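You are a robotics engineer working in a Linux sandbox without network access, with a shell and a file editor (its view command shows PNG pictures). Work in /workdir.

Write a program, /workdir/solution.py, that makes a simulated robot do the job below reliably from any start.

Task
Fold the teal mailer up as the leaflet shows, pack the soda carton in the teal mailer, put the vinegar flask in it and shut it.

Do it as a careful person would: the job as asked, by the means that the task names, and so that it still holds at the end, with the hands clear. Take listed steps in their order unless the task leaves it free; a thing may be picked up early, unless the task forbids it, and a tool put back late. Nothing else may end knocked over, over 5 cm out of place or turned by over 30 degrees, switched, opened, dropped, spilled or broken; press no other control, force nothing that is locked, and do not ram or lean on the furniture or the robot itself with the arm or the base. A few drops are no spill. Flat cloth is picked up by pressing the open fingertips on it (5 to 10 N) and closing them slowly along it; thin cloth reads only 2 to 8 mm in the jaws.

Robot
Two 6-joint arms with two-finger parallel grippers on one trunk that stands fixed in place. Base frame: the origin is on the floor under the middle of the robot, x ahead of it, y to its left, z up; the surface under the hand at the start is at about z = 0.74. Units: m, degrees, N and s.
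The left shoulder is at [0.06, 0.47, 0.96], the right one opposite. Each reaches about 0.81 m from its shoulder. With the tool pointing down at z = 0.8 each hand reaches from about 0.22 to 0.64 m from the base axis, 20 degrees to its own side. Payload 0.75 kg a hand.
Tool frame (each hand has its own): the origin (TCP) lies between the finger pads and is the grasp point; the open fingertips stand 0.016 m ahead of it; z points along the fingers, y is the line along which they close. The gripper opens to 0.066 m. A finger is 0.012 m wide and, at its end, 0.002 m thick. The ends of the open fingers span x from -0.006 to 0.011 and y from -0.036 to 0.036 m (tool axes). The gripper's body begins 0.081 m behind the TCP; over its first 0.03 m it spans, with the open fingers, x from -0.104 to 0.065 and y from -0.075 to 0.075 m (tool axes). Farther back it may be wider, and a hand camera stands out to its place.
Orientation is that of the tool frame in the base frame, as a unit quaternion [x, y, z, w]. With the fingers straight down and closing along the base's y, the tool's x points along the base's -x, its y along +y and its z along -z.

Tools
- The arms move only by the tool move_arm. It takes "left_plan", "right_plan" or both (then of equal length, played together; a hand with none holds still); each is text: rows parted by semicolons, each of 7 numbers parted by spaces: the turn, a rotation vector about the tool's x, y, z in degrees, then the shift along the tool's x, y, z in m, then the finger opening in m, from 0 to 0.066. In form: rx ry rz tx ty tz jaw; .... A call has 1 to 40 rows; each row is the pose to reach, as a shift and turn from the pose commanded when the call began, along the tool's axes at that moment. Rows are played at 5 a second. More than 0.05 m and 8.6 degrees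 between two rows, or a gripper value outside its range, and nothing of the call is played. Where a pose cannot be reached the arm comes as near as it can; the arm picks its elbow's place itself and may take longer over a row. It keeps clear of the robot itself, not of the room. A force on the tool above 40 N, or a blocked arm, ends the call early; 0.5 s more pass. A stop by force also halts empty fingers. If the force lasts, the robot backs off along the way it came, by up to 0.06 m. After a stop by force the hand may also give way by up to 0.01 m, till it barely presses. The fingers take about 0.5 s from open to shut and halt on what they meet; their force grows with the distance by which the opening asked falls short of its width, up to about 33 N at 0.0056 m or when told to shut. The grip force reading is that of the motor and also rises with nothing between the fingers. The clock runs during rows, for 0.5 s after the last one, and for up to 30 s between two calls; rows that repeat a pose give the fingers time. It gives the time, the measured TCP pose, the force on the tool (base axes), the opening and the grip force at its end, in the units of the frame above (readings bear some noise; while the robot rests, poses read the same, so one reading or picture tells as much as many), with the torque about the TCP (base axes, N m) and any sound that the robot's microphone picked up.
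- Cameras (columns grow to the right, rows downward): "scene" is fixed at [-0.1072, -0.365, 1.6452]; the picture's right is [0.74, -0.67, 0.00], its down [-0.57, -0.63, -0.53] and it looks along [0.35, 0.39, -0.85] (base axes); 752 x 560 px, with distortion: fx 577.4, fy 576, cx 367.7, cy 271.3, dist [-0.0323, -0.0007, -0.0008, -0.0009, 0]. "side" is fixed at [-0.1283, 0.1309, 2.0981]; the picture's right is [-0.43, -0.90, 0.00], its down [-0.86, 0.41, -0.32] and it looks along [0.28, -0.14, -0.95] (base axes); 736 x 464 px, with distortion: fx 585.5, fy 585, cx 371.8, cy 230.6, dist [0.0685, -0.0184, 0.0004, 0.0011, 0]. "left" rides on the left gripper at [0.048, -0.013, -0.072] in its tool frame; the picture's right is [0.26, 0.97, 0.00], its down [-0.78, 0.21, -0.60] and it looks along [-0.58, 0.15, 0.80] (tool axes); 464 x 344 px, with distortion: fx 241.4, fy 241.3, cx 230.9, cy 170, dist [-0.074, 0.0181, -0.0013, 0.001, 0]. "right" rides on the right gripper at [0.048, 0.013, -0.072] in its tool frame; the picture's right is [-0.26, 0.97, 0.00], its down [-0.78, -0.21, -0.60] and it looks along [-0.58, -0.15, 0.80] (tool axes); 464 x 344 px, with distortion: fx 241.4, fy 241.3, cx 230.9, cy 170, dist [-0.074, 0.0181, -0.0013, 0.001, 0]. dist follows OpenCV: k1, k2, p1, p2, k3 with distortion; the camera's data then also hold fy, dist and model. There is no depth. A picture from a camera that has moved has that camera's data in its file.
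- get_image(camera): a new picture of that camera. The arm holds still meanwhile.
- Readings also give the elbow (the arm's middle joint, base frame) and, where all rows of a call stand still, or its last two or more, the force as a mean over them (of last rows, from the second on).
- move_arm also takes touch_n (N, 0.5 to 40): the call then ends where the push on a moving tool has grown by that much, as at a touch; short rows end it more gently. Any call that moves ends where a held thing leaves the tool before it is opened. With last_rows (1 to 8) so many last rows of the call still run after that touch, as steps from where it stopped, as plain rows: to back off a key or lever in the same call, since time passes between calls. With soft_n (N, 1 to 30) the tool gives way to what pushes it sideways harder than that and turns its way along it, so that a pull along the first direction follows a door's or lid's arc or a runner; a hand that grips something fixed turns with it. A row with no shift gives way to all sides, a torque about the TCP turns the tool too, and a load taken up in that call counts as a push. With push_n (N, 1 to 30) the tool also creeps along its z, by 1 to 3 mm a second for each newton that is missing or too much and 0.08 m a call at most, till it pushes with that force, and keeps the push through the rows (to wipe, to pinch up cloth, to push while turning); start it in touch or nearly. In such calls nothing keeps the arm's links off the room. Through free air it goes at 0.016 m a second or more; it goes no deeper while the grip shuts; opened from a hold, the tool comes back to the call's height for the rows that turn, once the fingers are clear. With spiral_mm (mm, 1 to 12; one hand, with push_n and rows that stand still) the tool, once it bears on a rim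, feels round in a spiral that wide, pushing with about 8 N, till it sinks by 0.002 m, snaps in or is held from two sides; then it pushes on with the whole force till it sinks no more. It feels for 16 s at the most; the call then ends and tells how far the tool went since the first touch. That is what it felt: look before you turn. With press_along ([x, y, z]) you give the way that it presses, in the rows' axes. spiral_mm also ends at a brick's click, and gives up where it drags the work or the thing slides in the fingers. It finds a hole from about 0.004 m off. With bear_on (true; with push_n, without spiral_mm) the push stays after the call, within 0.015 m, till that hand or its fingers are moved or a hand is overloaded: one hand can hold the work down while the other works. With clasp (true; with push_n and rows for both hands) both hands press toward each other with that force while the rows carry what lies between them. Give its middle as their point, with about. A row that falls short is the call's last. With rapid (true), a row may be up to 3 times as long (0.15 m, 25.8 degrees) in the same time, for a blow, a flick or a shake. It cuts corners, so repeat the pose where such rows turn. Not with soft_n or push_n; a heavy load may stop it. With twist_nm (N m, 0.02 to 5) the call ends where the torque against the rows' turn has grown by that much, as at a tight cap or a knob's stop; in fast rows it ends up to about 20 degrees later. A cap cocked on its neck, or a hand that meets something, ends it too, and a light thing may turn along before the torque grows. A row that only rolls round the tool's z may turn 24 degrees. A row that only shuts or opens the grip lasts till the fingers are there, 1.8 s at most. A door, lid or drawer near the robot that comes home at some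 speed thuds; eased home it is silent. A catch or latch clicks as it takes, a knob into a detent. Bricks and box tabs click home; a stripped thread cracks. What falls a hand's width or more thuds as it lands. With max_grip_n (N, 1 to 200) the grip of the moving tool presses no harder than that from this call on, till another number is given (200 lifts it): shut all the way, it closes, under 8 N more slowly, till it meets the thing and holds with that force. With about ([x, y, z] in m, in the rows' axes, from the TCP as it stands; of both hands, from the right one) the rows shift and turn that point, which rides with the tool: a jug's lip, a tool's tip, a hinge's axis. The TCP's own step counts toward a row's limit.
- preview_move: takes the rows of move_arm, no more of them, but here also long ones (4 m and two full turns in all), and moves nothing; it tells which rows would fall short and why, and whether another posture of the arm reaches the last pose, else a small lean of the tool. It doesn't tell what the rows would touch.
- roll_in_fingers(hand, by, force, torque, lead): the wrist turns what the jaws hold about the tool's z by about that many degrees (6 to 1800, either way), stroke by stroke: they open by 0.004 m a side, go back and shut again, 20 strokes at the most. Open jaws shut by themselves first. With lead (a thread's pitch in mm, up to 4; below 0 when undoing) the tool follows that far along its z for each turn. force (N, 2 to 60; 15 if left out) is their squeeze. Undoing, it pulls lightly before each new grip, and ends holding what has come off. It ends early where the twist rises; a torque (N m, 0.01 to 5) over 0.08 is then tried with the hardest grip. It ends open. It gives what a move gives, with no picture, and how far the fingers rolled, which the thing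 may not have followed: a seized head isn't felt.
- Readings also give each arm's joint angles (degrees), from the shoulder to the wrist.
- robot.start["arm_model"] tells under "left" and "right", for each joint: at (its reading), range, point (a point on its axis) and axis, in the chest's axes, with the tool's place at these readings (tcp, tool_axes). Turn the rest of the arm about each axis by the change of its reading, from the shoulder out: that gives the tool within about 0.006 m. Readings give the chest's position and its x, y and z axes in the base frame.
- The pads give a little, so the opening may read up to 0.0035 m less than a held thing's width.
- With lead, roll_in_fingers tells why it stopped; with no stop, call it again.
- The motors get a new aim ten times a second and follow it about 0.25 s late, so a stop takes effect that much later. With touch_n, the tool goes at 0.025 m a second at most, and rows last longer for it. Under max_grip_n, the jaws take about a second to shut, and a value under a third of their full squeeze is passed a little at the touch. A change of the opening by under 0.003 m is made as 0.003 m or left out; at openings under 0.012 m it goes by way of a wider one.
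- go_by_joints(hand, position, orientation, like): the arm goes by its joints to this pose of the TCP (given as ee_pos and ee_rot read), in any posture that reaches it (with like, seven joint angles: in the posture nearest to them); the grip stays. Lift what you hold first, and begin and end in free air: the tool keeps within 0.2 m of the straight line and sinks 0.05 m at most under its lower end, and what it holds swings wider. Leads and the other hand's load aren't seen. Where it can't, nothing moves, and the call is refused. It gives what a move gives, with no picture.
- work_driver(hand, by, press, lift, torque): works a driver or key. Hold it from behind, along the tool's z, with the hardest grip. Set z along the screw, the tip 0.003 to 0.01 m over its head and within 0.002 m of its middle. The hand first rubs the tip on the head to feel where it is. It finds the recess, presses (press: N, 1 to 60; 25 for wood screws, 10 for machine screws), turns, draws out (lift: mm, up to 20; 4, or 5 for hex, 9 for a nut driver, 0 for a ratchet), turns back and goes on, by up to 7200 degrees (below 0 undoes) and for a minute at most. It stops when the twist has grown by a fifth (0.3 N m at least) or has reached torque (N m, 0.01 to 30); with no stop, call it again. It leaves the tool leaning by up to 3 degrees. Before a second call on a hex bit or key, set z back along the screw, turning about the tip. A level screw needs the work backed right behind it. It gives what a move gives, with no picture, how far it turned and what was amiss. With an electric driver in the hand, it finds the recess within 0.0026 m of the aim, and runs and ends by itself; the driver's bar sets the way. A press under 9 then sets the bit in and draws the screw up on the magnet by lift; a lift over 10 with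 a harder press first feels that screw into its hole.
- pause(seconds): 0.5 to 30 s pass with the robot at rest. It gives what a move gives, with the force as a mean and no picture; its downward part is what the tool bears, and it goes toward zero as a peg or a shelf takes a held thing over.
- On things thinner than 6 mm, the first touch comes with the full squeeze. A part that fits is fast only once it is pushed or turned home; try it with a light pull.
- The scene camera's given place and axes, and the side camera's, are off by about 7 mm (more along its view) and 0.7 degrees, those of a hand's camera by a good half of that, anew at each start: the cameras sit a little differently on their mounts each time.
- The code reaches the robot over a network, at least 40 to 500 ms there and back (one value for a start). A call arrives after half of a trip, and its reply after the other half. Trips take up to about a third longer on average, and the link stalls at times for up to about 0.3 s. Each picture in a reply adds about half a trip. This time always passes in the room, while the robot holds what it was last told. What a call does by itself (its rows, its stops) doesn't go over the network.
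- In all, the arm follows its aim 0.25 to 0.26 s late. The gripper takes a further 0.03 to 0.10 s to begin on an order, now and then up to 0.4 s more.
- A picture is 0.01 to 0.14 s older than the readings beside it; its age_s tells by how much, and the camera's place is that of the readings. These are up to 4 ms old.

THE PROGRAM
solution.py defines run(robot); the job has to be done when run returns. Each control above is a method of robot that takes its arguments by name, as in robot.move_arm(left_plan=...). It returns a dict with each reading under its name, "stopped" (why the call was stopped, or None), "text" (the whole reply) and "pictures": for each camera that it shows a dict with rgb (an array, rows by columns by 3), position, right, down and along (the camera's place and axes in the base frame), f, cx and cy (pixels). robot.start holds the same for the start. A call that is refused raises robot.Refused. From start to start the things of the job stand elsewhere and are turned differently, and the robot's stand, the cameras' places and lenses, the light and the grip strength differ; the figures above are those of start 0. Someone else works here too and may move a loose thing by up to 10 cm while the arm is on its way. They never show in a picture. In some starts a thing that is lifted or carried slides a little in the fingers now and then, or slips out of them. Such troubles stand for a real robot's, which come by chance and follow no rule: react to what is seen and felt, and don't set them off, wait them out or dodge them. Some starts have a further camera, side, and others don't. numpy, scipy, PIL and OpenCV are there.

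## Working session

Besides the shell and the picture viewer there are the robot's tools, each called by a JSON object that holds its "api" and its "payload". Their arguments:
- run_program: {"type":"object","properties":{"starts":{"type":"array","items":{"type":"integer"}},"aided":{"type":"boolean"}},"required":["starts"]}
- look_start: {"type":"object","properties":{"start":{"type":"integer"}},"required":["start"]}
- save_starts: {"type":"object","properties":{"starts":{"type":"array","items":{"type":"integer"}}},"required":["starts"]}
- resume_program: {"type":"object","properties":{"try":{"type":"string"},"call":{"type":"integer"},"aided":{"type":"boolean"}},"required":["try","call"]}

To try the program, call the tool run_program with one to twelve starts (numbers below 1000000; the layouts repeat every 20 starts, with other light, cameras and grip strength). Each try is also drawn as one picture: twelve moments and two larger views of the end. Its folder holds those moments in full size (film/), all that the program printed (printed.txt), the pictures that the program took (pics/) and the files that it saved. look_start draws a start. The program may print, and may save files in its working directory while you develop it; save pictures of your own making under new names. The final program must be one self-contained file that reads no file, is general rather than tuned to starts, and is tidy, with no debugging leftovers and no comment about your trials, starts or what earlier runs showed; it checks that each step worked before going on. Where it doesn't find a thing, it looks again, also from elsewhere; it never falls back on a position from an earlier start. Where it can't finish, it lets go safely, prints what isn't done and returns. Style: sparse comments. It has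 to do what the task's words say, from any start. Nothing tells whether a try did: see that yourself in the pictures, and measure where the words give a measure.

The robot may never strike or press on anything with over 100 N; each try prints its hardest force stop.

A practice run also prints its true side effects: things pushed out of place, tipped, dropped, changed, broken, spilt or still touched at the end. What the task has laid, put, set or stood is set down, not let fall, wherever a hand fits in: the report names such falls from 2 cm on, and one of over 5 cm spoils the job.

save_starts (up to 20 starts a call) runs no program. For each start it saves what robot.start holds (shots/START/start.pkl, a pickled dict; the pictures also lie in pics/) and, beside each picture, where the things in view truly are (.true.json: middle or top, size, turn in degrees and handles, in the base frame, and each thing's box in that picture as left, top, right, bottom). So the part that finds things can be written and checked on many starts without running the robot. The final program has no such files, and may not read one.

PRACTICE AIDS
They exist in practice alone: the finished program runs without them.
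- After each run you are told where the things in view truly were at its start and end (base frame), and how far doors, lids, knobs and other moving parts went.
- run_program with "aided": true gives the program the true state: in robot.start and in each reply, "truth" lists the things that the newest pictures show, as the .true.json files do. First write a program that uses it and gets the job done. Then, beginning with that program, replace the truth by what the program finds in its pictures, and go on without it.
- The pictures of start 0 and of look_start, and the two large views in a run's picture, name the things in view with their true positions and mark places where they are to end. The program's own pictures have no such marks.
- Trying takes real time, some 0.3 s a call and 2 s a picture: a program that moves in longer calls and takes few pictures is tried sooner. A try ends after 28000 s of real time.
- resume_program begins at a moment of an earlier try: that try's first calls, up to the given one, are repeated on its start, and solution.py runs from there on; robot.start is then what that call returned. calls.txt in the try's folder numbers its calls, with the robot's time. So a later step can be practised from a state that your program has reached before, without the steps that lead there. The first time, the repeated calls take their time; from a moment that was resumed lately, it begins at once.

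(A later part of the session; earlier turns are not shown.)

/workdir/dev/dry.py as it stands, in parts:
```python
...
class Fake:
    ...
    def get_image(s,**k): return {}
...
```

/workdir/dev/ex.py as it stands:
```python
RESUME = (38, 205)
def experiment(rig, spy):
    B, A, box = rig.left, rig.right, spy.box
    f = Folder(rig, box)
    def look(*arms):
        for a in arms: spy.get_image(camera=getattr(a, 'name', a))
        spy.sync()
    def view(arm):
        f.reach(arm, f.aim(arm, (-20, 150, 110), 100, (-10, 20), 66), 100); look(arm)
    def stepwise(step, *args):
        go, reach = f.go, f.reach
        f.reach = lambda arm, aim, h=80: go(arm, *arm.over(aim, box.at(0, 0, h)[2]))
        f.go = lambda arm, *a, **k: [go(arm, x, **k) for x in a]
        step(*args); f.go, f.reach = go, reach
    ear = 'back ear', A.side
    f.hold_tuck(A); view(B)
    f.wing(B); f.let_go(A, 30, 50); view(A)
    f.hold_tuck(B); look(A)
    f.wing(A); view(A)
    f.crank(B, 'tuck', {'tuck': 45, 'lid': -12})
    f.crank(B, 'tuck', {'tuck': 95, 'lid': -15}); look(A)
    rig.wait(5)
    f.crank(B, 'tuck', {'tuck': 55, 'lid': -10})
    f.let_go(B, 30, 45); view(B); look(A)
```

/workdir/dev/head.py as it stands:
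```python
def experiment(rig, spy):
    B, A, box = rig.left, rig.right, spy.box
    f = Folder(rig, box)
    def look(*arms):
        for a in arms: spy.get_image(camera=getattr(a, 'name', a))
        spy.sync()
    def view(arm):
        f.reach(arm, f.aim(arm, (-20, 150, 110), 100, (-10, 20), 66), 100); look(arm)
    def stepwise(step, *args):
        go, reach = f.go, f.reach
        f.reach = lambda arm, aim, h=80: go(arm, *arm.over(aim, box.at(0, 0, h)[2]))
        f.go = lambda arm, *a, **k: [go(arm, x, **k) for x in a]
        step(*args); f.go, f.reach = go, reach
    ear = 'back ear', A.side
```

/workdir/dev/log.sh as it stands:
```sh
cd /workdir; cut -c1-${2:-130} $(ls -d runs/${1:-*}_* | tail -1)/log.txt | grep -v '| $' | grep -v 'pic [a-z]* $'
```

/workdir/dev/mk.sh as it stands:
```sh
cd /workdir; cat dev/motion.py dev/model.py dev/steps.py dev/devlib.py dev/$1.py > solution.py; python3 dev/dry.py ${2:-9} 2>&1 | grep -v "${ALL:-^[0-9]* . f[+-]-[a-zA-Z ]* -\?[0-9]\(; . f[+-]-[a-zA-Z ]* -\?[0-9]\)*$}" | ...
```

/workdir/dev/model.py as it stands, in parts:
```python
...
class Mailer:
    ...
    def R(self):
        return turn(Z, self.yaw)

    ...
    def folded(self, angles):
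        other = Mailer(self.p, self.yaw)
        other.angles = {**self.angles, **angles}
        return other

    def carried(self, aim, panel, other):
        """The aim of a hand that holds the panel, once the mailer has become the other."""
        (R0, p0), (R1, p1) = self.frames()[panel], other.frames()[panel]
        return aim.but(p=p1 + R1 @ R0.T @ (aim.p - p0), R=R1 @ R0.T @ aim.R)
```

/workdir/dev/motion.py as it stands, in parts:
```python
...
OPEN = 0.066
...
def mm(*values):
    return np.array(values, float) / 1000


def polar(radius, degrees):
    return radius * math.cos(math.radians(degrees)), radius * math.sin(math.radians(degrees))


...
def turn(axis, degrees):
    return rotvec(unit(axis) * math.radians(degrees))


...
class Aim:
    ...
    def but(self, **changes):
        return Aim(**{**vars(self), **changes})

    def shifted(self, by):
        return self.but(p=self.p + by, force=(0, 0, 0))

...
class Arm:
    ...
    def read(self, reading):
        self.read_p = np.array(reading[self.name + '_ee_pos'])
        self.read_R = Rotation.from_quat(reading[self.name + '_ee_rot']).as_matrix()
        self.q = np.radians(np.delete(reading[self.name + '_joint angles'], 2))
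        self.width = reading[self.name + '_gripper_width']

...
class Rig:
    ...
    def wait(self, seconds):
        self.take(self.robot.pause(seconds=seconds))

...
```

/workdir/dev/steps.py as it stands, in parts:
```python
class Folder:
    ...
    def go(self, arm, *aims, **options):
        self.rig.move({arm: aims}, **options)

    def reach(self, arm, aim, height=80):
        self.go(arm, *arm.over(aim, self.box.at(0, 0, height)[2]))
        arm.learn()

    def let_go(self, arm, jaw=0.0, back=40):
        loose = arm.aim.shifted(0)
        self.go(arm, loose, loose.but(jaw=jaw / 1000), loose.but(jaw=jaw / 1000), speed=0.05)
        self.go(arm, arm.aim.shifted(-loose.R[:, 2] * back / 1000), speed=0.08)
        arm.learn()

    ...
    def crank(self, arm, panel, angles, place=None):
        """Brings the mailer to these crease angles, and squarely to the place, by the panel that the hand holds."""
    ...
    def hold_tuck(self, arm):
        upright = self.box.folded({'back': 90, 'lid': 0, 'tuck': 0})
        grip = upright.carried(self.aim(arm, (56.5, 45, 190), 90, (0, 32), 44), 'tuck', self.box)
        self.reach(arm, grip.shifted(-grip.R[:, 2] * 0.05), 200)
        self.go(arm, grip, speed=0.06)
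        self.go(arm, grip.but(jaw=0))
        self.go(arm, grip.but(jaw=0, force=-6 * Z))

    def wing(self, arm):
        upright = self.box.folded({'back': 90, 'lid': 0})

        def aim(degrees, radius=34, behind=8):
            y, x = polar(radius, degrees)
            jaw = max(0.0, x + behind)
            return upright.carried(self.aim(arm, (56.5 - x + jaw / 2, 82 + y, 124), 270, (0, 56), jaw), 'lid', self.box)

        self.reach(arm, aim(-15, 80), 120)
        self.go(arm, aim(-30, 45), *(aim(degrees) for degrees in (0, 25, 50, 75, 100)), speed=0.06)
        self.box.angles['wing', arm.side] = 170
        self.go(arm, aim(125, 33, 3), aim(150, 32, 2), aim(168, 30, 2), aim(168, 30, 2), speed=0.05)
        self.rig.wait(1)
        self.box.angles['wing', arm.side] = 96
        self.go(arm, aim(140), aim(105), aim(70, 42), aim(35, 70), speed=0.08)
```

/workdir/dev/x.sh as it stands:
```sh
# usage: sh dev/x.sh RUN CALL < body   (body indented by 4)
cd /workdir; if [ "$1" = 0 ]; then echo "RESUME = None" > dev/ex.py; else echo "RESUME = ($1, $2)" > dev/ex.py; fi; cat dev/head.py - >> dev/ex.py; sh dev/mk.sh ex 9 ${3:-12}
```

View /tmp/a.png

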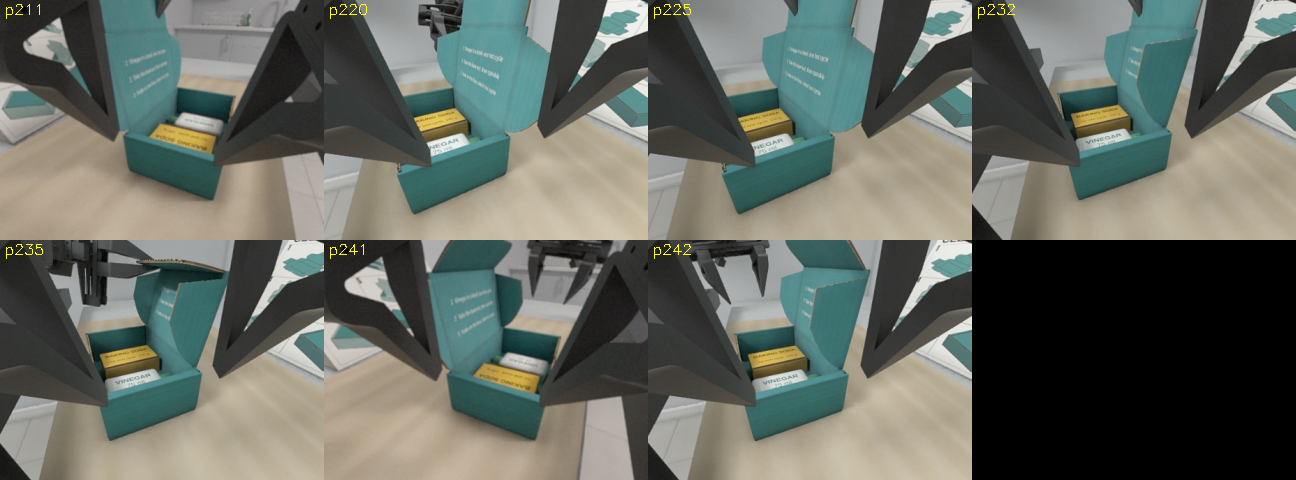

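```bash
cd /workdir; python3 - <<'EOF'
s=open('dev/steps.py').read()
a=s.index("    def wing(self, arm):")
s=s[:a]+'''    def wing(self, arm):
        upright = self.box.folded({'back': 90, 'lid': 0})

        def aim(degrees, radius, push=0.0, behind=8):
            y, x = polar(1, degrees)
            jaw = max(0.0, radius * x + behind)
            place = 56.5 - radius * x + jaw / 2, 82 + radius * y, 124
            return upright.carried(self.aim(arm, place, 270, (0, 56), jaw, (-push * y, -push * x, 0)), 'lid', self.box)

        self.reach(arm, aim(-15, 80), 120)
        self.go(arm, aim(-30, 48), aim(0, 40, 3), aim(25, 42, 3), aim(50, 42, 2.5), aim(75, 40, 2), aim(100, 37, 2), speed=0.05)
        self.box.angles['wing', arm.side] = 170
        self.go(arm, aim(125, 34, 1.5, 3), aim(150, 32, 1, 2), aim(168, 30, 0, 2), aim(168, 30, 0, 2), speed=0.05)
        self.rig.wait(1)
        self.box.angles['wing', arm.side] = 96
        self.go(arm, aim(140, 34), aim(105, 34), aim(70, 42), aim(35, 70), speed=0.08)

    def bow_lid(self, arm):
        def aim(degrees):
            z, x = polar(85, degrees)
            return self.aim(arm, (56.5 - x, 15, 60 + z), 90, (10 - degrees / 9, 15))

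        self.reach(arm, aim(-25).shifted(mm(5, 0, 40)), 225)
        self.box.angles['lid'] = 82
        self.go(arm, *map(aim, (-25, -5, 20, 40, 60, 80)), speed=0.07)
        self.rig.wait(3)
        self.box.angles['lid'] = 43
        self.go(arm, *map(aim, (55, 30)), speed=0.07)

    def shut(self, arm):
        def aim(lid, tuck, push=1.0, lift=0.0):
            """Both fingertips astride the crease between lid and tuck flap."""
            along, down = (np.array([-math.sin(math.radians(a)), 0, math.cos(math.radians(a))]) for a in (lid, lid + tuck))
            ridge = np.array([56.5, 10, 60]) + 110.5 * along
            rear, front = ridge - 33 * along + 1.5 * np.cross(Y, along), ridge + 35 * down + 1.5 * np.cross(Y, down)
            span = rear - front
            lean = -math.degrees(math.atan2(span[2], span[0]))
            return self.aim(arm, (rear + front) / 2 + lift * Z, 90, (lean, 0), np.linalg.norm(span), -push * np.cross(Y, along))

        lid, tuck = self.box.angles['lid'], self.box.angles['tuck']
        self.reach(arm, aim(lid, tuck, 0, 25).but(jaw=OPEN), 170)
        self.go(arm, aim(lid, tuck, 0), speed=0.04)
        for l, t in ((50, 70), (54, 90), (57, 110), (64, 110), (72, 106), (76, 103)):
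            self.box.angles.update(lid=l, tuck=t)
            self.go(arm, aim(l, t), speed=0.04)
            if l == 64: break
'''
s=s.replace("90, (0, 32), 44)","90, (0, 27), 44)")
open('dev/steps.py','w').write(s)
EOF
sh dev/x.sh 38 205 40 <<'EOF'
    f.hold_tuck(A); view(B)
    f.wing(B); f.let_go(A, 30, 50); view(A)
    f.hold_tuck(B); look(A)
    f.wing(A); view(A)
    f.crank(B, 'tuck', {'tuck': 95, 'lid': -15})
    rig.wait(5)
    f.crank(B, 'tuck', {'tuck': 55, 'lid': -10})
    f.let_go(B, 30, 45); look(A)
    f.bow_lid(B); look(A)
    f.shut(B); look(A)
EOF
```

```text
Traceback (most recent call last):
  File "/workdir/dev/dry.py", line 47, in <module>
    try: S.run(f)
         ~~~~~^^^
  File "/workdir/solution.py", line 638, in run
    experiment(rig, spy)
    ~~~~~~~~~~^^^^^^^^^^
  File "/workdir/solution.py", line 666, in experiment
    f.bow_lid(B); look(A)
    ~~~~~~~~~^^^
  File "/workdir/solution.py", line 527, in bow_lid
    self.reach(arm, aim(-25).shifted(mm(5, 0, 40)), 225)
    ~~~~~~~~~~^^^^^^^^^^^^^^^^^^^^^^^^^^^^^^^^^^^^^^^^^^
  File "/workdir/solution.py", line 322, in reach
    self.go(arm, *arm.over(aim, self.box.at(0, 0, height)[2]))
                  ~~~~~~~~^^^^^^^^^^^^^^^^^^^^^^^^^^^^^^^^^^^
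  File "/workdir/solution.py", line 171, in over
    return [up, *self.swing(up, across), aim]
                 ~~~~~~~~~~^^^^^^^^^^^^
  File "/workdir/solution.py", line 161, in swing
    raise Failed(f'the {self.name} hand cannot reach {end.p.round(3)}')
solution.Failed: the left hand cannot reach [0.5 0.  1. ]
```

```bash
cd /workdir; python3 - <<'EOF'
s=open('dev/steps.py').read()
a=s.index("    def bow_lid(self, arm):")
s=s[:a]+'''    def bow_lid(self, arm):
        def aim(degrees, radius, y=20):
            z, x = polar(radius, degrees)
            return self.aim(arm, (56.5 - x, y, 60 + z), 90, (max(0, 25 - degrees / 2), 45))

        self.reach(arm, aim(-28, 100, 125), 120)
        self.go(arm, aim(-28, 100), speed=0.1)
        self.box.angles['lid'] = 82
        self.go(arm, aim(-10, 99), aim(5, 90), aim(20, 80), aim(40, 72), aim(60, 72), aim(80, 72), speed=0.06)
        self.rig.wait(4)
        self.box.angles['lid'] = 44
        self.go(arm, aim(55, 74), aim(25, 80), speed=0.07)

    def shut(self, arm):
        def aim(lid, tuck, push=1.0, lift=0.0, down=35):
            """Both fingertips astride the crease between lid and tuck flap."""
            along, flap = (turn(Y, -degrees) @ Z for degrees in (lid, lid + tuck))
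            ridge = np.array([56.5, 10, 60]) + 110.5 * along
            rear, front = ridge - 33 * along + 1.5 * np.cross(Y, along), ridge + down * flap + 1.5 * np.cross(Y, flap)
            span = rear - front
            lean = -math.degrees(math.atan2(span[2], span[0]))
            return self.aim(arm, (rear + front) / 2 + lift * Z, 90, (lean, 8), np.linalg.norm(span), -push * Z)

        lid, tuck = self.box.angles['lid'], self.box.angles['tuck']
        self.reach(arm, aim(lid, tuck, 0, 25).but(jaw=OPEN), 165)
        self.go(arm, aim(lid, tuck, 0), speed=0.04)
        for l, t, d in ((50, 70, 35), (54, 90, 35), (57, 112, 35), (62, 112, 34), (68, 108, 32), (75, 95, 20), (83, 60, 8), (90, 0, 6)):
            self.box.angles.update(lid=l, tuck=t)
            self.go(arm, aim(l, t, down=d), speed=0.04)
        for n in (4, 8, 14):
            self.go(arm, aim(90, 0, n, down=6), speed=0.04)
'''
open('dev/steps.py','w').write(s)
EOF
sh dev/x.sh 38 205 40 <<'EOF'
    f.hold_tuck(A); view(B)
    f.wing(B); f.let_go(A, 30, 50); view(A)
    f.hold_tuck(B); look(A)
    f.wing(A); view(A)
    f.crank(B, 'tuck', {'tuck': 95, 'lid': -15})
    rig.wait(5)
    f.crank(B, 'tuck', {'tuck': 55, 'lid': -10})
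    f.let_go(B, 30, 45); view(B); look(A)
    stepwise(f.bow_lid, B); look(A)
    f.shut(B); look(A)
    f.let_go(B, 39, 60); view(B); look(A)
EOF
```

```text
Traceback (most recent call last):
  File "/workdir/dev/dry.py", line 47, in <module>
    try: S.run(f)
         ~~~~~^^^
  File "/workdir/solution.py", line 640, in run
    experiment(rig, spy)
    ~~~~~~~~~~^^^^^^^^^^
  File "/workdir/solution.py", line 668, in experiment
    stepwise(f.bow_lid, B); look(A)
    ~~~~~~~~^^^^^^^^^^^^^^
  File "/workdir/solution.py", line 658, in stepwise
    step(*args); f.go, f.reach = go, reach
    ~~~~^^^^^^^
  File "/workdir/solution.py", line 528, in bow_lid
    self.go(arm, aim(-28, 100), speed=0.1)
    ~~~~~~~^^^^^^^^^^^^^^^^^^^^^^^^^^^^^^^
  File "/workdir/solution.py", line 657, in <lambda>
    f.go = lambda arm, *a, **k: [go(arm, x, **k) for x in a]
                                 ~~^^^^^^^^^^^^^
  File "/workdir/solution.py", line 319, in go
    self.rig.move({arm: aims}, **options)
    ~~~~~~~~~~~~~^^^^^^^^^^^^^^^^^^^^^^^^
  File "/workdir/solution.py", line 223, in move
    rows = {arm.name + '_plan': arm.rows(plan[:40]) for arm, plan in plans.items()}
                                ~~~~~~~~^^^^^^^^^^^
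  File "/workdir/dev/dry.py", line 10, in nrows
    def nrows(self,aims): played[self.name]=aims; return orows(self,aims)
                                                         ~~~~~^^^^^^^^^^^
  File "/workdir/solution.py", line 186, in rows
    raise Failed(f'the {self.name} hand cannot reach {aim.p.round(3)} {np.degrees(self.commanded).round()}')
solution.Failed: the left hand cannot reach [0.5 0.  0.9] [ 31.  71.  16.  60.  99. -52.]
```

```bash
cd /workdir; sed -i 's/(max(0, 25 - degrees \/ 2), 45)/(5, 50)/' dev/steps.py; sh dev/mk.sh ex 9 12
```

```text
253 l d405-right d405 7
254 l d405-right d405 2; l f+-lid -1; l f--tuck -1
255 l d405-right d405 1
256 l f--tuck 0; l d405-right d405 2
261 l f--tuck -1; l d405-right d405 11
262 l d405-right d405 19
268 l d405-right d405 2
dry ok 132 s 271 calls
```

```bash
cd /workdir; sed -i 's/def view(arm):/def view(arm, y=150):/; s/(-20, 150, 110), 100/(-20, y, 110), 100/' dev/head.py dev/ex.py; sed -i 's/f.wing(A); view(A)/f.wing(A); view(A, 200)/' dev/ex.py; sh dev/mk.sh ex 9 12
```

```text
dry ok 132 s 271 calls
```

{"api": "resume_program", "payload": {"try": "038_start9", "call": 205, "aided": true}}

```text
start 9: the program ran to its end; ended at 594 s after 66 calls; force stops 0; side effects: none; picture: runs/040_start9/film.png
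truly, at the start (base frame, m): teal mailer middle [0.342, -0.02, 0.75], turned -90.0 degrees; soda carton middle [0.42, 0.328, 0.764], turned 124.0 degrees; teal mailer inside top [0.346, -0.02, 0.752], turned -90.0 degrees; vinegar flask middle [0.389, -0.374, 0.761], turned -18.0 degrees; teal mailer left wall top middle [0.342, 0.136, 0.75], turned to -0.0 degrees (shut 90.0, open 0.0); teal mailer left inner wall middle [0.342, 0.168, 0.75], turned to -0.0 degrees (shut 90.0, open 0.0); teal mailer left outer wall middle [0.342, 0.103, 0.75], turned to 0.0 degrees (shut 90.0, open 0.0); teal mailer left front ear middle [0.257, 0.095, 0.75], turned to -0.0 degrees (shut 90.0, open 0.0); teal mailer left back ear middle [0.427, 0.095, 0.75], turned to 0.0 degrees (shut 90.0, open 0.0); teal mailer right inner wall middle [0.342, -0.208, 0.75], turned to -0.0 degrees (shut 90.0, open 0.0); teal mailer right wall top middle [0.342, -0.176, 0.75], turned to -0.0 degrees (shut 90.0, open 0.0); teal mailer right back ear middle [0.427, -0.135, 0.75], turned to 0.0 degrees (shut 90.0, open 0.0); teal mailer right outer wall middle [0.342, -0.143, 0.75], turned to 0.0 degrees (shut 90.0, open 0.0); teal mailer front wall middle [0.256, -0.02, 0.75], turned to 0.0 degrees (shut 90.0, open 0.0); teal mailer back wall middle [0.428, -0.02, 0.75], turned to -0.0 degrees (shut 90.0, open 0.0); teal mailer right lid wing middle [0.513, -0.124, 0.75], turned to 0.0 degrees (shut 90.0, open 0.0)
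truly, at the end (base frame, m): teal mailer middle [0.375, -0.004, 0.75], turned -90.0 degrees; soda carton middle [0.377, 0.028, 0.767], turned 1.0 degrees; vinegar flask middle [0.375, -0.036, 0.764], turned -1.0 degrees; teal mailer left lid wing middle [0.372, 0.075, 0.824], turned to 97.4 degrees (shut 90.0, open 0.0); teal mailer left wall top middle [0.375, 0.086, 0.81], turned to 81.5 degrees (shut 90.0, open 0.0); teal mailer left outer wall middle [0.375, 0.09, 0.78], turned to 89.6 degrees (shut 90.0, open 0.0); teal mailer left inner wall middle [0.375, 0.082, 0.782], turned to 97.7 degrees (shut 90.0, open 0.0); teal mailer right wall top middle [0.376, -0.094, 0.81], turned to 82.5 degrees (shut 90.0, open 0.0); teal mailer right lid wing middle [0.373, -0.084, 0.824], turned to 96.1 degrees (shut 90.0, open 0.0); teal mailer right front ear middle [0.345, -0.094, 0.778], turned to 89.5 degrees (shut 90.0, open 0.0); teal mailer right outer wall middle [0.376, -0.098, 0.78], turned to 89.6 degrees (shut 90.0, open 0.0); teal mailer right inner wall middle [0.376, -0.09, 0.781], turned to 96.7 degrees (shut 90.0, open 0.0); teal mailer tuck flap middle [0.315, -0.004, 0.867], turned to 47.5 degrees (shut 90.0, open 0.0); teal mailer lid middle [0.386, -0.004, 0.841], turned to 53.9 degrees (shut 90.0, open 0.0); teal mailer front wall middle [0.319, -0.004, 0.78], turned to 90.8 degrees (shut 90.0, open 0.0); teal mailer back wall middle [0.431, -0.004, 0.78], turned to 91.1 degrees (shut 90.0, open 0.0)
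truly, parts that move: teal mailer left wall top turns from 90 (shut) to 0 (open) degrees: -0 at the start, -0 to 81.5 on the way, 81.5 at the end; teal mailer left inner wall turns from 90 (shut) to 0 (open) degrees: -0 at the start, -0 to 97.8 on the way, 97.7 at the end; teal mailer left outer wall turns from 90 (shut) to 0 (open) degrees: 0 at the start, 0 to 89.6 on the way, 89.6 at the end; teal mailer left front ear turns from 90 (shut) to 0 (open) degrees: -0 at the start, -0 to 89.5 on the way, 89.5 at the end; teal mailer left back ear turns from 90 (shut) to 0 (open) degrees: 0 at the start, 0 to 89.5 on the way, 89.5 at the end; teal mailer right inner wall turns from 90 (shut) to 0 (open) degrees: -0 at the start, -0 to 96.8 on the way, 96.7 at the end; teal mailer right wall top turns from 90 (shut) to 0 (open) degrees: -0 at the start, -0 to 82.5 on the way, 82.5 at the end; teal mailer right back ear turns from 90 (shut) to 0 (open) degrees: 0 at the start, 0 to 89.5 on the way, 89.5 at the end
```

```bash
cd /workdir; sed -i 's/| grep -v .| \$./| sed -E "s,(board${3:+|carton|flask}) [^ ]+ ?,,g" \0/' dev/log.sh; sh dev/log.sh '*' 200 1;  python3 dev/mont.py last 4 0.7 'p2[4-9]*'
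```

```text
206 r 86,-68,232 e 0,1,-1 F -12,-10,-3 w 43.9/0 | LID -9 RWT 82 LLW -1 RBE 90 LWT 82 BW 89 RIW 97 ROW 90 LOW 90 LBE 90 tilt 0/0 box 360,3,1.5
207 r 79,-45,188 e -1,1,0 F 1,2,4 w 43.9/0 | RFE 90 
210 l -20,150,110 e 0,-2,0 F -4,6,0 w 63.7/0 | LFE 90 LIW 98 FW 90
211 pic left LID -10
212 l 89,159,119 e 1,1,1 F -1,-1,3 w 0.0/26 | BW 90
213 l 54,76,125 e 0,-1,1 F -8,8,3 w 43.9/0 | LLW 114 box 356,1,4.0
214 l 66,53,123 e 1,2,0 F -10,6,3 w 8.0/1 | LLW 172 TF 2 LID -12 box 359,1,1.5
216 l 53,139,126 e 1,0,2 F 8,-4,-6 w 47.1/0 | LLW 98
217 r 79,-45,188 e -2,2,-3 F 0,-1,2 w 29.8/0 | TF 1 LID -9
221 l 83,68,232 e -1,-1,1 F -10,8,-3 w 44.1/0 | box 359,0,1.5
223 l 77,45,188 e -1,0,-2 F -2,2,1 w 1.8/33 | tilt 0/1
224 l 77,45,188 e 0,0,-3 F 1,1,8 w 1.8/33 | TF 2 LID -10 tilt 0/0
227 r 54,-76,126 e -2,1,-1 F -8,-6,2 w 43.9/1 | RLW 112 LID -11 box 355,2,-0.5
228 r 66,-53,123 e -2,0,-2 F -10,-7,3 w 7.8/1 | RLW 172 TF 3 box 357,1,1.0
230 r 53,-139,126 e 0,0,-3 F 8,5,-5 w 47.7/0 | RLW 96
233 l 66,45,167 e 3,1,4 F 0,2,12 w 1.8/33 | TF 90 LID -4 BW 89 tilt 5/5 box 363,-0,1.5
235 l 61,45,181 e 0,0,0 F -1,-1,2 w 1.9/34 | TF 54 LID -8 BW 90 tilt 0/0 box 358,-0,1.5
236 l 61,45,181 e 1,0,1 F 0,-2,-4 w 29.8/0 | TF 52
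243 l 74,20,157 e 2,0,1 F 10,-7,-2 w 0.0/26 | LID -3
244 l 49,20,150 e 4,-1,5 F 10,-6,0 w 0.0/26 | LID 9 BW 91
245 l 29,20,135 e 7,0,9 F 9,-3,2 w 0.0/26 | LID 20
246 l 10,20,115 e 3,-4,11 F 3,-1,6 w 0.0/25 | LID 37 box 359,-3,1.5
247 l -6,20,96 e 7,0,6 F 4,-1,5 w 0.0/26 | LID 58 box 358,-3,1.5
248 l -14,20,73 e 2,-2,4 F 3,-1,6 w 0.0/26 | LID 83
250 l -4,20,102 e 1,0,0 F -1,0,-6 w 0.0/26 | LID 59
251 l 23,20,133 e 0,-1,0 F 0,0,-6 w 0.0/26 | LID 50
255 l -31,10,113 e -2,-1,-1 F 8,-12,0 w 57.3/1 | LID 56
256 l -30,10,102 e -4,-2,-1 F 1,-5,-2 w 49.5/0 | TF 55 LID 66 LLW 97 box 362,-3,1.5
257 l -26,10,95 e -4,-2,0 F 3,-10,-1 w 40.8/1 | LID 72 BW 90 box 372,-4,1.0
258 l -29,10,88 e -2,-2,0 F 1,-1,4 w 40.6/0 | LID 75 box 374,-4,1.0
259 l -32,10,80 e 0,-1,1 F 1,-1,4 w 40.6/0 | LID 78 BW 91
260 l -37,10,75 e 0,1,0 F -4,8,2 w 40.7/0 | TF 52 box 375,-4,1.0
261 l -40,10,69 e 1,0,1 F -5,9,2 w 40.7/0 | LID 84
262 l -40,10,62 e 1,-1,6 F -7,10,8 w 40.4/0 | TF 43 FW 91 LID 86
263 l -40,10,62 e 1,-1,6 F -5,8,12 w 40.4/0 | TF 42
264 l -40,10,62 e 1,0,6 F -4,4,14 w 40.3/0 | TF 38 LID 87
265 l -40,10,62 e 2,-1,5 F -3,6,20 w 40.1/0 | TF 34
268 l -58,20,121 e 0,1,-1 F 0,-1,-5 w 40.6/0 | TF 41 LID 57 box 375,-5,1.0
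269 l -20,150,110 e 2,0,0 F 7,-6,-2 w 66.0/0 | TF 48 LID 54 box 376,-4,0.5
```

View /tmp/a.png

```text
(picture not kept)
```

```bash
cd /workdir
python3 - <<'EOF'
s=open('dev/steps.py').read()
a=s.index("    def bow_lid(self, arm):")
s=s[:a]+'''    def take_tuck(self, arm):
        upright = self.box.folded({'back': 90, 'lid': 0, 'tuck': 0})
        grip = upright.carried(self.aim(arm, (56.5, 67, 191), 270, (0, 100), 44), 'tuck', self.box)
        self.reach(arm, grip.shifted(-grip.R[:, 2] * 0.04), 150)
        self.go(arm, grip, speed=0.06)
        self.go(arm, grip.but(jaw=0))
        self.go(arm, grip.but(jaw=0, force=-4 * Z))

    def press_lid(self, arm, degrees, push=0.0, first=False):
        z, x = polar(85, degrees)
        aim = self.aim(arm, (56.5 - x, 15, 61.5 + z), 90, (0, 15), 0, -push * Z)
        if first: self.reach(arm, aim.shifted(mm(0, 0, 20)), 125)
        self.go(arm, aim, speed=0.04)
'''
open('dev/steps.py','w').write(s)
EOF
sh dev/x.sh 40 220 40 <<'EOF'
    f.take_tuck(B); look(A)
    f.wing(A); view(A)
    f.go(B, B.aim.shifted(0))
    f.crank(B, 'tuck', {'tuck': 40, 'lid': 10})
    f.crank(B, 'tuck', {'tuck': 90, 'lid': 35}); look(A)
    f.crank(B, 'tuck', {'tuck': 110, 'lid': 52}); spy.get_image(camera=A.name)
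    f.crank(B, 'tuck', {'tuck': 110, 'lid': 65}); spy.get_image(camera=A.name)
    f.crank(B, 'tuck', {'tuck': 106, 'lid': 72}); look(A)
    f.press_lid(A, 72, 0, True)
    f.let_go(B, 8, 45); view(B)
    f.press_lid(A, 82); f.press_lid(A, 90); f.press_lid(A, 90, 5); f.press_lid(A, 91, 12); rig.wait(6)
    f.let_go(A, 0, 40); look(B); view(A)
EOF
```

```text
247 l d405-right d405 15
dry ok 73 s 258 calls
```

{"api": "resume_program", "payload": {"try": "040_start9", "call": 220, "aided": true}}

```text
start 9: the program ran to its end; ended at 566 s after 38 calls; force stops 0; side effects: none; picture: runs/041_start9/film.png
truly, at the start (base frame, m): teal mailer middle [0.342, -0.02, 0.75], turned -90.0 degrees; soda carton middle [0.42, 0.328, 0.764], turned 124.0 degrees; teal mailer inside top [0.346, -0.02, 0.752], turned -90.0 degrees; vinegar flask middle [0.389, -0.374, 0.761], turned -18.0 degrees; teal mailer left wall top middle [0.342, 0.136, 0.75], turned to -0.0 degrees (shut 90.0, open 0.0); teal mailer left inner wall middle [0.342, 0.168, 0.75], turned to -0.0 degrees (shut 90.0, open 0.0); teal mailer left outer wall middle [0.342, 0.103, 0.75], turned to 0.0 degrees (shut 90.0, open 0.0); teal mailer left front ear middle [0.257, 0.095, 0.75], turned to -0.0 degrees (shut 90.0, open 0.0); teal mailer left back ear middle [0.427, 0.095, 0.75], turned to 0.0 degrees (shut 90.0, open 0.0); teal mailer right inner wall middle [0.342, -0.208, 0.75], turned to -0.0 degrees (shut 90.0, open 0.0); teal mailer right wall top middle [0.342, -0.176, 0.75], turned to -0.0 degrees (shut 90.0, open 0.0); teal mailer right back ear middle [0.427, -0.135, 0.75], turned to 0.0 degrees (shut 90.0, open 0.0); teal mailer right outer wall middle [0.342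, -0.143, 0.75], turned to 0.0 degrees (shut 90.0, open 0.0); teal mailer front wall middle [0.256, -0.02, 0.75], turned to 0.0 degrees (shut 90.0, open 0.0); teal mailer back wall middle [0.428, -0.02, 0.75], turned to -0.0 degrees (shut 90.0, open 0.0); teal mailer right lid wing middle [0.513, -0.124, 0.75], turned to 0.0 degrees (shut 90.0, open 0.0)
truly, at the end (base frame, m): teal mailer middle [0.424, -0.033, 0.75], turned -92.0 degrees; soda carton middle [0.416, 0.007, 0.767], turned -2.0 degrees; teal mailer inside top [0.428, -0.033, 0.752], turned -92.0 degrees; vinegar flask middle [0.418, -0.056, 0.764], turned -1.0 degrees; teal mailer left lid wing middle [0.428, 0.049, 0.83], turned to 88.9 degrees (shut 90.0, open 0.0); teal mailer right lid wing middle [0.438, -0.137, 0.85], turned to -11.6 degrees (shut 90.0, open 0.0); teal mailer right front ear middle [0.389, -0.122, 0.779], turned to 89.5 degrees (shut 90.0, open 0.0); teal mailer left wall top middle [0.427, 0.057, 0.81], turned to 81.5 degrees (shut 90.0, open 0.0); teal mailer right wall top middle [0.421, -0.123, 0.809], turned to 92.0 degrees (shut 90.0, open 0.0); teal mailer tuck flap middle [0.373, -0.031, 0.88], turned to 46.6 degrees (shut 90.0, open 0.0); teal mailer left outer wall middle [0.427, 0.06, 0.78], turned to 89.6 degrees (shut 90.0, open 0.0); teal mailer right outer wall middle [0.421, -0.127, 0.78], turned to 89.5 degrees (shut 90.0, open 0.0); teal mailer left inner wall middle [0.427, 0.053, 0.782], turned to 97.7 degrees (shut 90.0, open 0.0); teal mailer right inner wall middle [0.421, -0.119, 0.78], turned to 87.3 degrees (shut 90.0, open 0.0); teal mailer front wall middle [0.368, -0.031, 0.78], turned to 90.0 degrees (shut 90.0, open 0.0); teal mailer lid middle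 [0.44, -0.034, 0.846], turned to 48.4 degrees (shut 90.0, open 0.0)
truly, parts that move: teal mailer left wall top turns from 90 (shut) to 0 (open) degrees: -0 at the start, -0 to 81.5 on the way, 81.5 at the end; teal mailer left inner wall turns from 90 (shut) to 0 (open) degrees: -0 at the start, -0 to 97.8 on the way, 97.7 at the end; teal mailer left outer wall turns from 90 (shut) to 0 (open) degrees: 0 at the start, 0 to 89.6 on the way, 89.6 at the end; teal mailer left front ear turns from 90 (shut) to 0 (open) degrees: -0 at the start, -0 to 89.5 on the way, 89.5 at the end; teal mailer left back ear turns from 90 (shut) to 0 (open) degrees: 0 at the start, 0 to 89.5 on the way, 89.5 at the end; teal mailer right inner wall turns from 90 (shut) to 0 (open) degrees: -0 at the start, -0 to 96.8 on the way, 87.3 at the end; teal mailer right wall top turns from 90 (shut) to 0 (open) degrees: -0 at the start, -0 to 92 on the way, 92 at the end; teal mailer right back ear turns from 90 (shut) to 0 (open) degrees: 0 at the start, 0 to 89.5 on the way, 89.5 at the end
```

```bash
cd /workdir; sh dev/log.sh '*' 200 1;  python3 dev/mont.py last 4 0.7 'p2*'
```

```text
221 l 79,106,182 e 2,2,2 F 2,0,3 w 44.1/0 | LLW 98 RWT 82 ROW 90 RFE 90 RIW 97 RBE 90 TF 1 LID -9 LWT 82 LBE 90 LOW 90 tilt 0/0 box 359,1,1.5
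222 l 80,67,189 e 0,1,-1 F -6,4,5 w 44.1/0 | LIW 98
223 l 80,67,189 e 2,1,-1 F -7,4,4 w 1.8/33 | LID -11 box 359,0,1.5
226 r 90,-159,119 e -1,-1,-2 F 0,1,3 w 0.0/26 | LID -12
227 r 56,-76,126 e 3,-3,0 F -6,-7,2 w 46.0/0 | RLW 16 TF 2 LID -13 BW 90 tilt 0/1 box 338,18,-12.0
228 r 67,-53,123 e 0,-1,-1 F -8,-5,2 w 7.9/0 | RLW 7 tilt 0/0 box 339,16,-10.0
230 r 54,-139,126 e 1,0,-1 F 9,3,-4 w 47.7/0 | LID -12 box 337,16,-12.0
231 r -20,-150,110 e 1,0,1 F 6,6,-2 w 65.6/0 | RLW 6 box 338,14,-11.0
233 l 87,77,189 e -1,-4,-1 F 1,0,1 w 2.2/33 | tilt 0/1 box 345,5,-5.5
234 l 23,77,184 e -1,-2,-1 F -7,1,5 w 2.0/33 | TF 28 LID 16 tilt 4/8 box 362,4,-1.5
235 l -24,77,140 e 2,1,-1 F 5,-3,0 w 1.9/33 | LLW 94 RLW 0 RWT 86 TF 78 RIW 94 LID 41 LFE 90 tilt 11/20 box 346,4,-12.5
236 pic right box 345,4,-12.5
237 l -42,84,111 e -1,-1,-1 F 6,-3,-2 w 1.9/33 | LLW 89 RLW -5 RWT 88 RIW 91 TF 84 LID 50 tilt 32/38 box 353,0,-22.5
238 pic right box 353,-0,-22.0
239 l -51,84,88 e -3,-2,0 F 0,0,3 w 1.8/33 | LLW 88 TF 82 RLW -11 LID 58 FW 90 tilt 39/39 box 340,2,-24.5
241 l -55,84,75 e -3,-2,0 F 1,-1,3 w 1.8/33 | TF 77 RIW 90 RLW -14 RWT 89 LID 62 tilt 43/41 box 333,4,-25.0
242 pic right TF 76 LID 63
243 r -24,-15,108 e -2,0,0 F 1,0,3 w 0.0/24 | TF 75 RLW -13 RWT 90 BW 91 RIW 89 tilt 44/39 box 334,5,-25.0
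244 r -24,-15,88 e 1,3,12 F 0,-3,14 w 0.0/24 | LID 66 TF 73 RLW -14 tilt 43/38 box 336,7,-24.0
245 l -60,76,75 e -1,1,-7 F 3,-1,-2 w 8.1/1 | LID 69 LLW 89 TF 52 RWT 91 RLW -16 tilt 41/37 box 338,6,-24.0
246 l -62,120,84 e 3,0,1 F 5,-3,-8 w 7.7/0 | LID 70 TF 46 RLW -17 RIW 88 tilt 43/38 box 336,10,-24.0
247 l -20,150,110 e 0,-1,-1 F 9,-5,-2 w 65.6/0 | LID 71
249 r -28,-15,73 e -1,2,2 F -4,-8,4 w 0.0/24 | LID 81 RWT 92 RLW -24 tilt 44/39 box 340,9,-21.5
250 r -29,-15,62 e 0,3,4 F 2,1,5 w 0.0/23 | LID 86 TF 45 RLW -26 tilt 39/36 box 350,5,-19.0
251 r -29,-15,62 e -1,2,-1 F 1,1,5 w 0.0/23 | RLW -27 tilt 26/25 leaflet 760,-60,873/-84/0 box 361,-1,-22.5
252 r -28,-15,60 e -8,2,-7 F -3,-2,8 w 0.0/24 | TF 41 tilt 39/36 box 356,2,-15.5
254 r -28,-15,60 e -7,-2,-14 F 3,5,-3 w 0.0/24 | TF 55 LID 74 RLW -19 tilt 0/0 box 394,-14,-22.0
255 r -28,-25,99 e -3,4,1 F 4,11,-3 w 0.0/24 | TF 47 LID 51 RLW -12 box 394,-13,-22.0
256 pic left RIW 87
257 r -20,-150,110 e 1,-1,2 F 5,6,-2 w 65.9/0 | LID 48 box 425,-33,-2.0
```

View /tmp/a.png

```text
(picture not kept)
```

```bash
cd /workdir
sh dev/x.sh 40 232 40 <<'EOF'
    f.let_go(B, 30, 40); view(B); view(A)
    f.take_tuck(B); look(A)
    f.go(B, B.aim.but(force=-2 * Z))
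    f.crank(B, 'tuck', {'tuck': 40, 'lid': 10})
    f.crank(B, 'tuck', {'tuck': 90, 'lid': 35}); spy.get_image(camera=A.name)
    f.crank(B, 'tuck', {'tuck': 110, 'lid': 52}); spy.get_image(camera=A.name)
    f.crank(B, 'tuck', {'tuck': 110, 'lid': 65}); spy.get_image(camera=A.name)
    f.crank(B, 'tuck', {'tuck': 106, 'lid': 72}); look(A)
    f.press_lid(A, 72, 0, True)
    f.let_go(B, 8, 45); view(B, 180)
    f.press_lid(A, 82); f.press_lid(A, 90); f.press_lid(A, 90, 5); f.press_lid(A, 91, 12); rig.wait(6)
    f.let_go(A, 0, 40); look(B); view(A)
EOF
```

```text
dry ok 61 s 269 calls
```

{"api": "resume_program", "payload": {"try": "040_start9", "call": 232, "aided": true}}

```text
start 9: the program ran to its end; ended at 591 s after 37 calls; force stops 0; side effects: none; picture: runs/042_start9/film.png
truly, at the start (base frame, m): teal mailer middle [0.342, -0.02, 0.75], turned -90.0 degrees; soda carton middle [0.42, 0.328, 0.764], turned 124.0 degrees; teal mailer inside top [0.346, -0.02, 0.752], turned -90.0 degrees; vinegar flask middle [0.389, -0.374, 0.761], turned -18.0 degrees; teal mailer left wall top middle [0.342, 0.136, 0.75], turned to -0.0 degrees (shut 90.0, open 0.0); teal mailer left inner wall middle [0.342, 0.168, 0.75], turned to -0.0 degrees (shut 90.0, open 0.0); teal mailer left outer wall middle [0.342, 0.103, 0.75], turned to 0.0 degrees (shut 90.0, open 0.0); teal mailer left front ear middle [0.257, 0.095, 0.75], turned to -0.0 degrees (shut 90.0, open 0.0); teal mailer left back ear middle [0.427, 0.095, 0.75], turned to 0.0 degrees (shut 90.0, open 0.0); teal mailer right inner wall middle [0.342, -0.208, 0.75], turned to -0.0 degrees (shut 90.0, open 0.0); teal mailer right wall top middle [0.342, -0.176, 0.75],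 turned to -0.0 degrees (shut 90.0, open 0.0); teal mailer right back ear middle [0.427, -0.135, 0.75], turned to 0.0 degrees (shut 90.0, open 0.0); teal mailer right outer wall middle [0.342, -0.143, 0.75], turned to 0.0 degrees (shut 90.0, open 0.0); teal mailer front wall middle [0.256, -0.02, 0.75], turned to 0.0 degrees (shut 90.0, open 0.0); teal mailer back wall middle [0.428, -0.02, 0.75], turned to -0.0 degrees (shut 90.0, open 0.0); teal mailer right lid wing middle [0.513, -0.124, 0.75], turned to 0.0 degrees (shut 90.0, open 0.0)
truly, at the end (base frame, m): teal mailer middle [0.443, 0.0, 0.75], turned -80.0 degrees; soda carton middle [0.428, 0.031, 0.767], turned 9.0 degrees; teal mailer inside top [0.447, 0.0, 0.752], turned -80.0 degrees; vinegar flask middle [0.442, -0.035, 0.764], turned 10.0 degrees; teal mailer right lid wing middle [0.457, -0.079, 0.829], turned to 96.0 degrees (shut 90.0, open 0.0); teal mailer right wall top middle [0.458, -0.089, 0.81], turned to 82.5 degrees (shut 90.0, open 0.0); teal mailer right outer wall middle [0.459, -0.093, 0.78], turned to 89.6 degrees (shut 90.0, open 0.0); teal mailer right inner wall middle [0.458, -0.086, 0.781], turned to 96.7 degrees (shut 90.0, open 0.0); teal mailer tuck flap middle [0.391, -0.009, 0.88], turned to 42.3 degrees (shut 90.0, open 0.0); teal mailer left wall top middle [0.428, 0.088, 0.81], turned to 81.5 degrees (shut 90.0, open 0.0); teal mailer left lid wing middle [0.43, 0.078, 0.829], turned to 96.5 degrees (shut 90.0, open 0.0); teal mailer left outer wall middle [0.427, 0.092, 0.78], turned to 89.6 degrees (shut 90.0, open 0.0); teal mailer left inner wall middle [0.428, 0.085, 0.782], turned to 97.7 degrees (shut 90.0, open 0.0); teal mailer lid middle [0.458, 0.002,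 0.845], turned to 49.6 degrees (shut 90.0, open 0.0); teal mailer front wall middle [0.387, -0.01, 0.78], turned to 90.0 degrees (shut 90.0, open 0.0); cleaning kit board middle [0.42, -0.02, 0.744], turned -90.0 degrees
truly, parts that move: teal mailer left wall top turns from 90 (shut) to 0 (open) degrees: -0 at the start, -0 to 81.5 on the way, 81.5 at the end; teal mailer left inner wall turns from 90 (shut) to 0 (open) degrees: -0 at the start, -0 to 97.8 on the way, 97.7 at the end; teal mailer left outer wall turns from 90 (shut) to 0 (open) degrees: 0 at the start, 0 to 89.6 on the way, 89.6 at the end; teal mailer left front ear turns from 90 (shut) to 0 (open) degrees: -0 at the start, -0 to 89.5 on the way, 89.5 at the end; teal mailer left back ear turns from 90 (shut) to 0 (open) degrees: 0 at the start, 0 to 89.5 on the way, 89.5 at the end; teal mailer right inner wall turns from 90 (shut) to 0 (open) degrees: -0 at the start, -0 to 96.8 on the way, 96.7 at the end; teal mailer right wall top turns from 90 (shut) to 0 (open) degrees: -0 at the start, -0 to 82.5 on the way, 82.5 at the end; teal mailer right back ear turns from 90 (shut) to 0 (open) degrees: 0 at the start, 0 to 89.5 on the way, 89.5 at the end
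```

```bash
cd /workdir; sh dev/log.sh '*' 200 1;  python3 dev/mont.py last 4 0.7 'p24[4-9]*' 'p2[5-9]*'
```

```text
233 l 77,45,188 e -1,-1,-4 F -1,2,0 w 29.8/0 | TF 1 LLW 98 LID -9 RWT 82 RLW 96 ROW 90 LWT 82 BW 90 LIW 98 LOW 90 LFE 90 tilt 0/0 bo
234 l 82,63,224 e 0,1,0 F 1,-1,-4 w 29.8/0 | FW 90
236 pic left RFE 90 RIW 97 RBE 90
238 pic right LBE 90
242 l 78,67,189 e 1,-1,2 F -6,4,6 w 1.8/33 | LID -10
245 l 22,67,182 e -1,-1,2 F 5,-3,-1 w 1.9/33 | TF 37 LID 12 box 356,1,1.0
246 l -23,67,139 e -3,0,-4 F 6,-2,0 w 1.9/34 | LLW 97 TF 75 LID 42 tilt 5/5 box 372,1,0.5
248 l -36,67,109 e -3,0,-2 F 2,0,3 w 1.9/33 | LLW 96 TF 76 LID 50 tilt 33/31 box 385,-0,0.0
249 pic right tilt 34/31 
250 l -44,67,87 e -3,0,-2 F 1,0,4 w 1.9/33 | TF 75 LID 56 tilt 42/38 box 376,-0,-0.5
251 pic right TF 74 box 375,-0,0.0
252 l -48,67,74 e -4,0,-1 F 2,1,4 w 1.8/33 | TF 70 LID 59 tilt 46/41 box 370,-1,0.0
254 r -24,-15,108 e -2,1,0 F 0,-1,3 w 0.0/23 | BW 91 tilt 47/41 box 369,-1,-0.5
255 r -24,-15,88 e 3,4,15 F 0,0,14 w 0.0/23 | LID 64 TF 67 tilt 45/40 box 371,3,1.5
256 l -62,68,74 e -3,2,-8 F 2,1,-3 w 8.1/2 | LID 67 LLW 97 TF 46 tilt 44/39 box 372,3,1.0
257 l -63,112,82 e 0,0,1 F 2,-4,-7 w 7.7/0 | LID 71 LLW 96 TF 42 tilt 46/40 box 367,7,0.5
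258 l -20,180,110 e 0,-1,1 F 8,-4,-3 w 65.5/0 | LID 72 box 369,7,1.0
259 pic left box 368,7,0.5
260 r -28,-15,73 e 3,-1,3 F -4,-7,4 w 0.0/24 | LID 80 tilt 41/37 box 376,7,0.5
261 r -29,-15,62 e 2,-1,2 F 0,-1,4 w 0.0/24 | TF 43 LID 78 tilt 0/0 box 429,8,0.5
262 r -29,-15,62 e -1,-2,-4 F 2,2,3 w 0.0/24 | TF 44 LID 79
263 r -28,-15,60 e -5,-7,-13 F 0,-1,3 w 0.0/24 | TF 46 LID 81 
265 r -28,-15,60 e -5,-5,-12 F -1,-3,-3 w 0.0/23 | TF 48 LID 80 
266 r -28,-25,99 e 2,1,2 F 6,10,-2 w 0.0/23 | LID 60 
268 r -20,-150,110 e 1,-1,-1 F 7,7,-4 w 66.0/0 | TF 42 LID 50 box 443,-0,10.0
```

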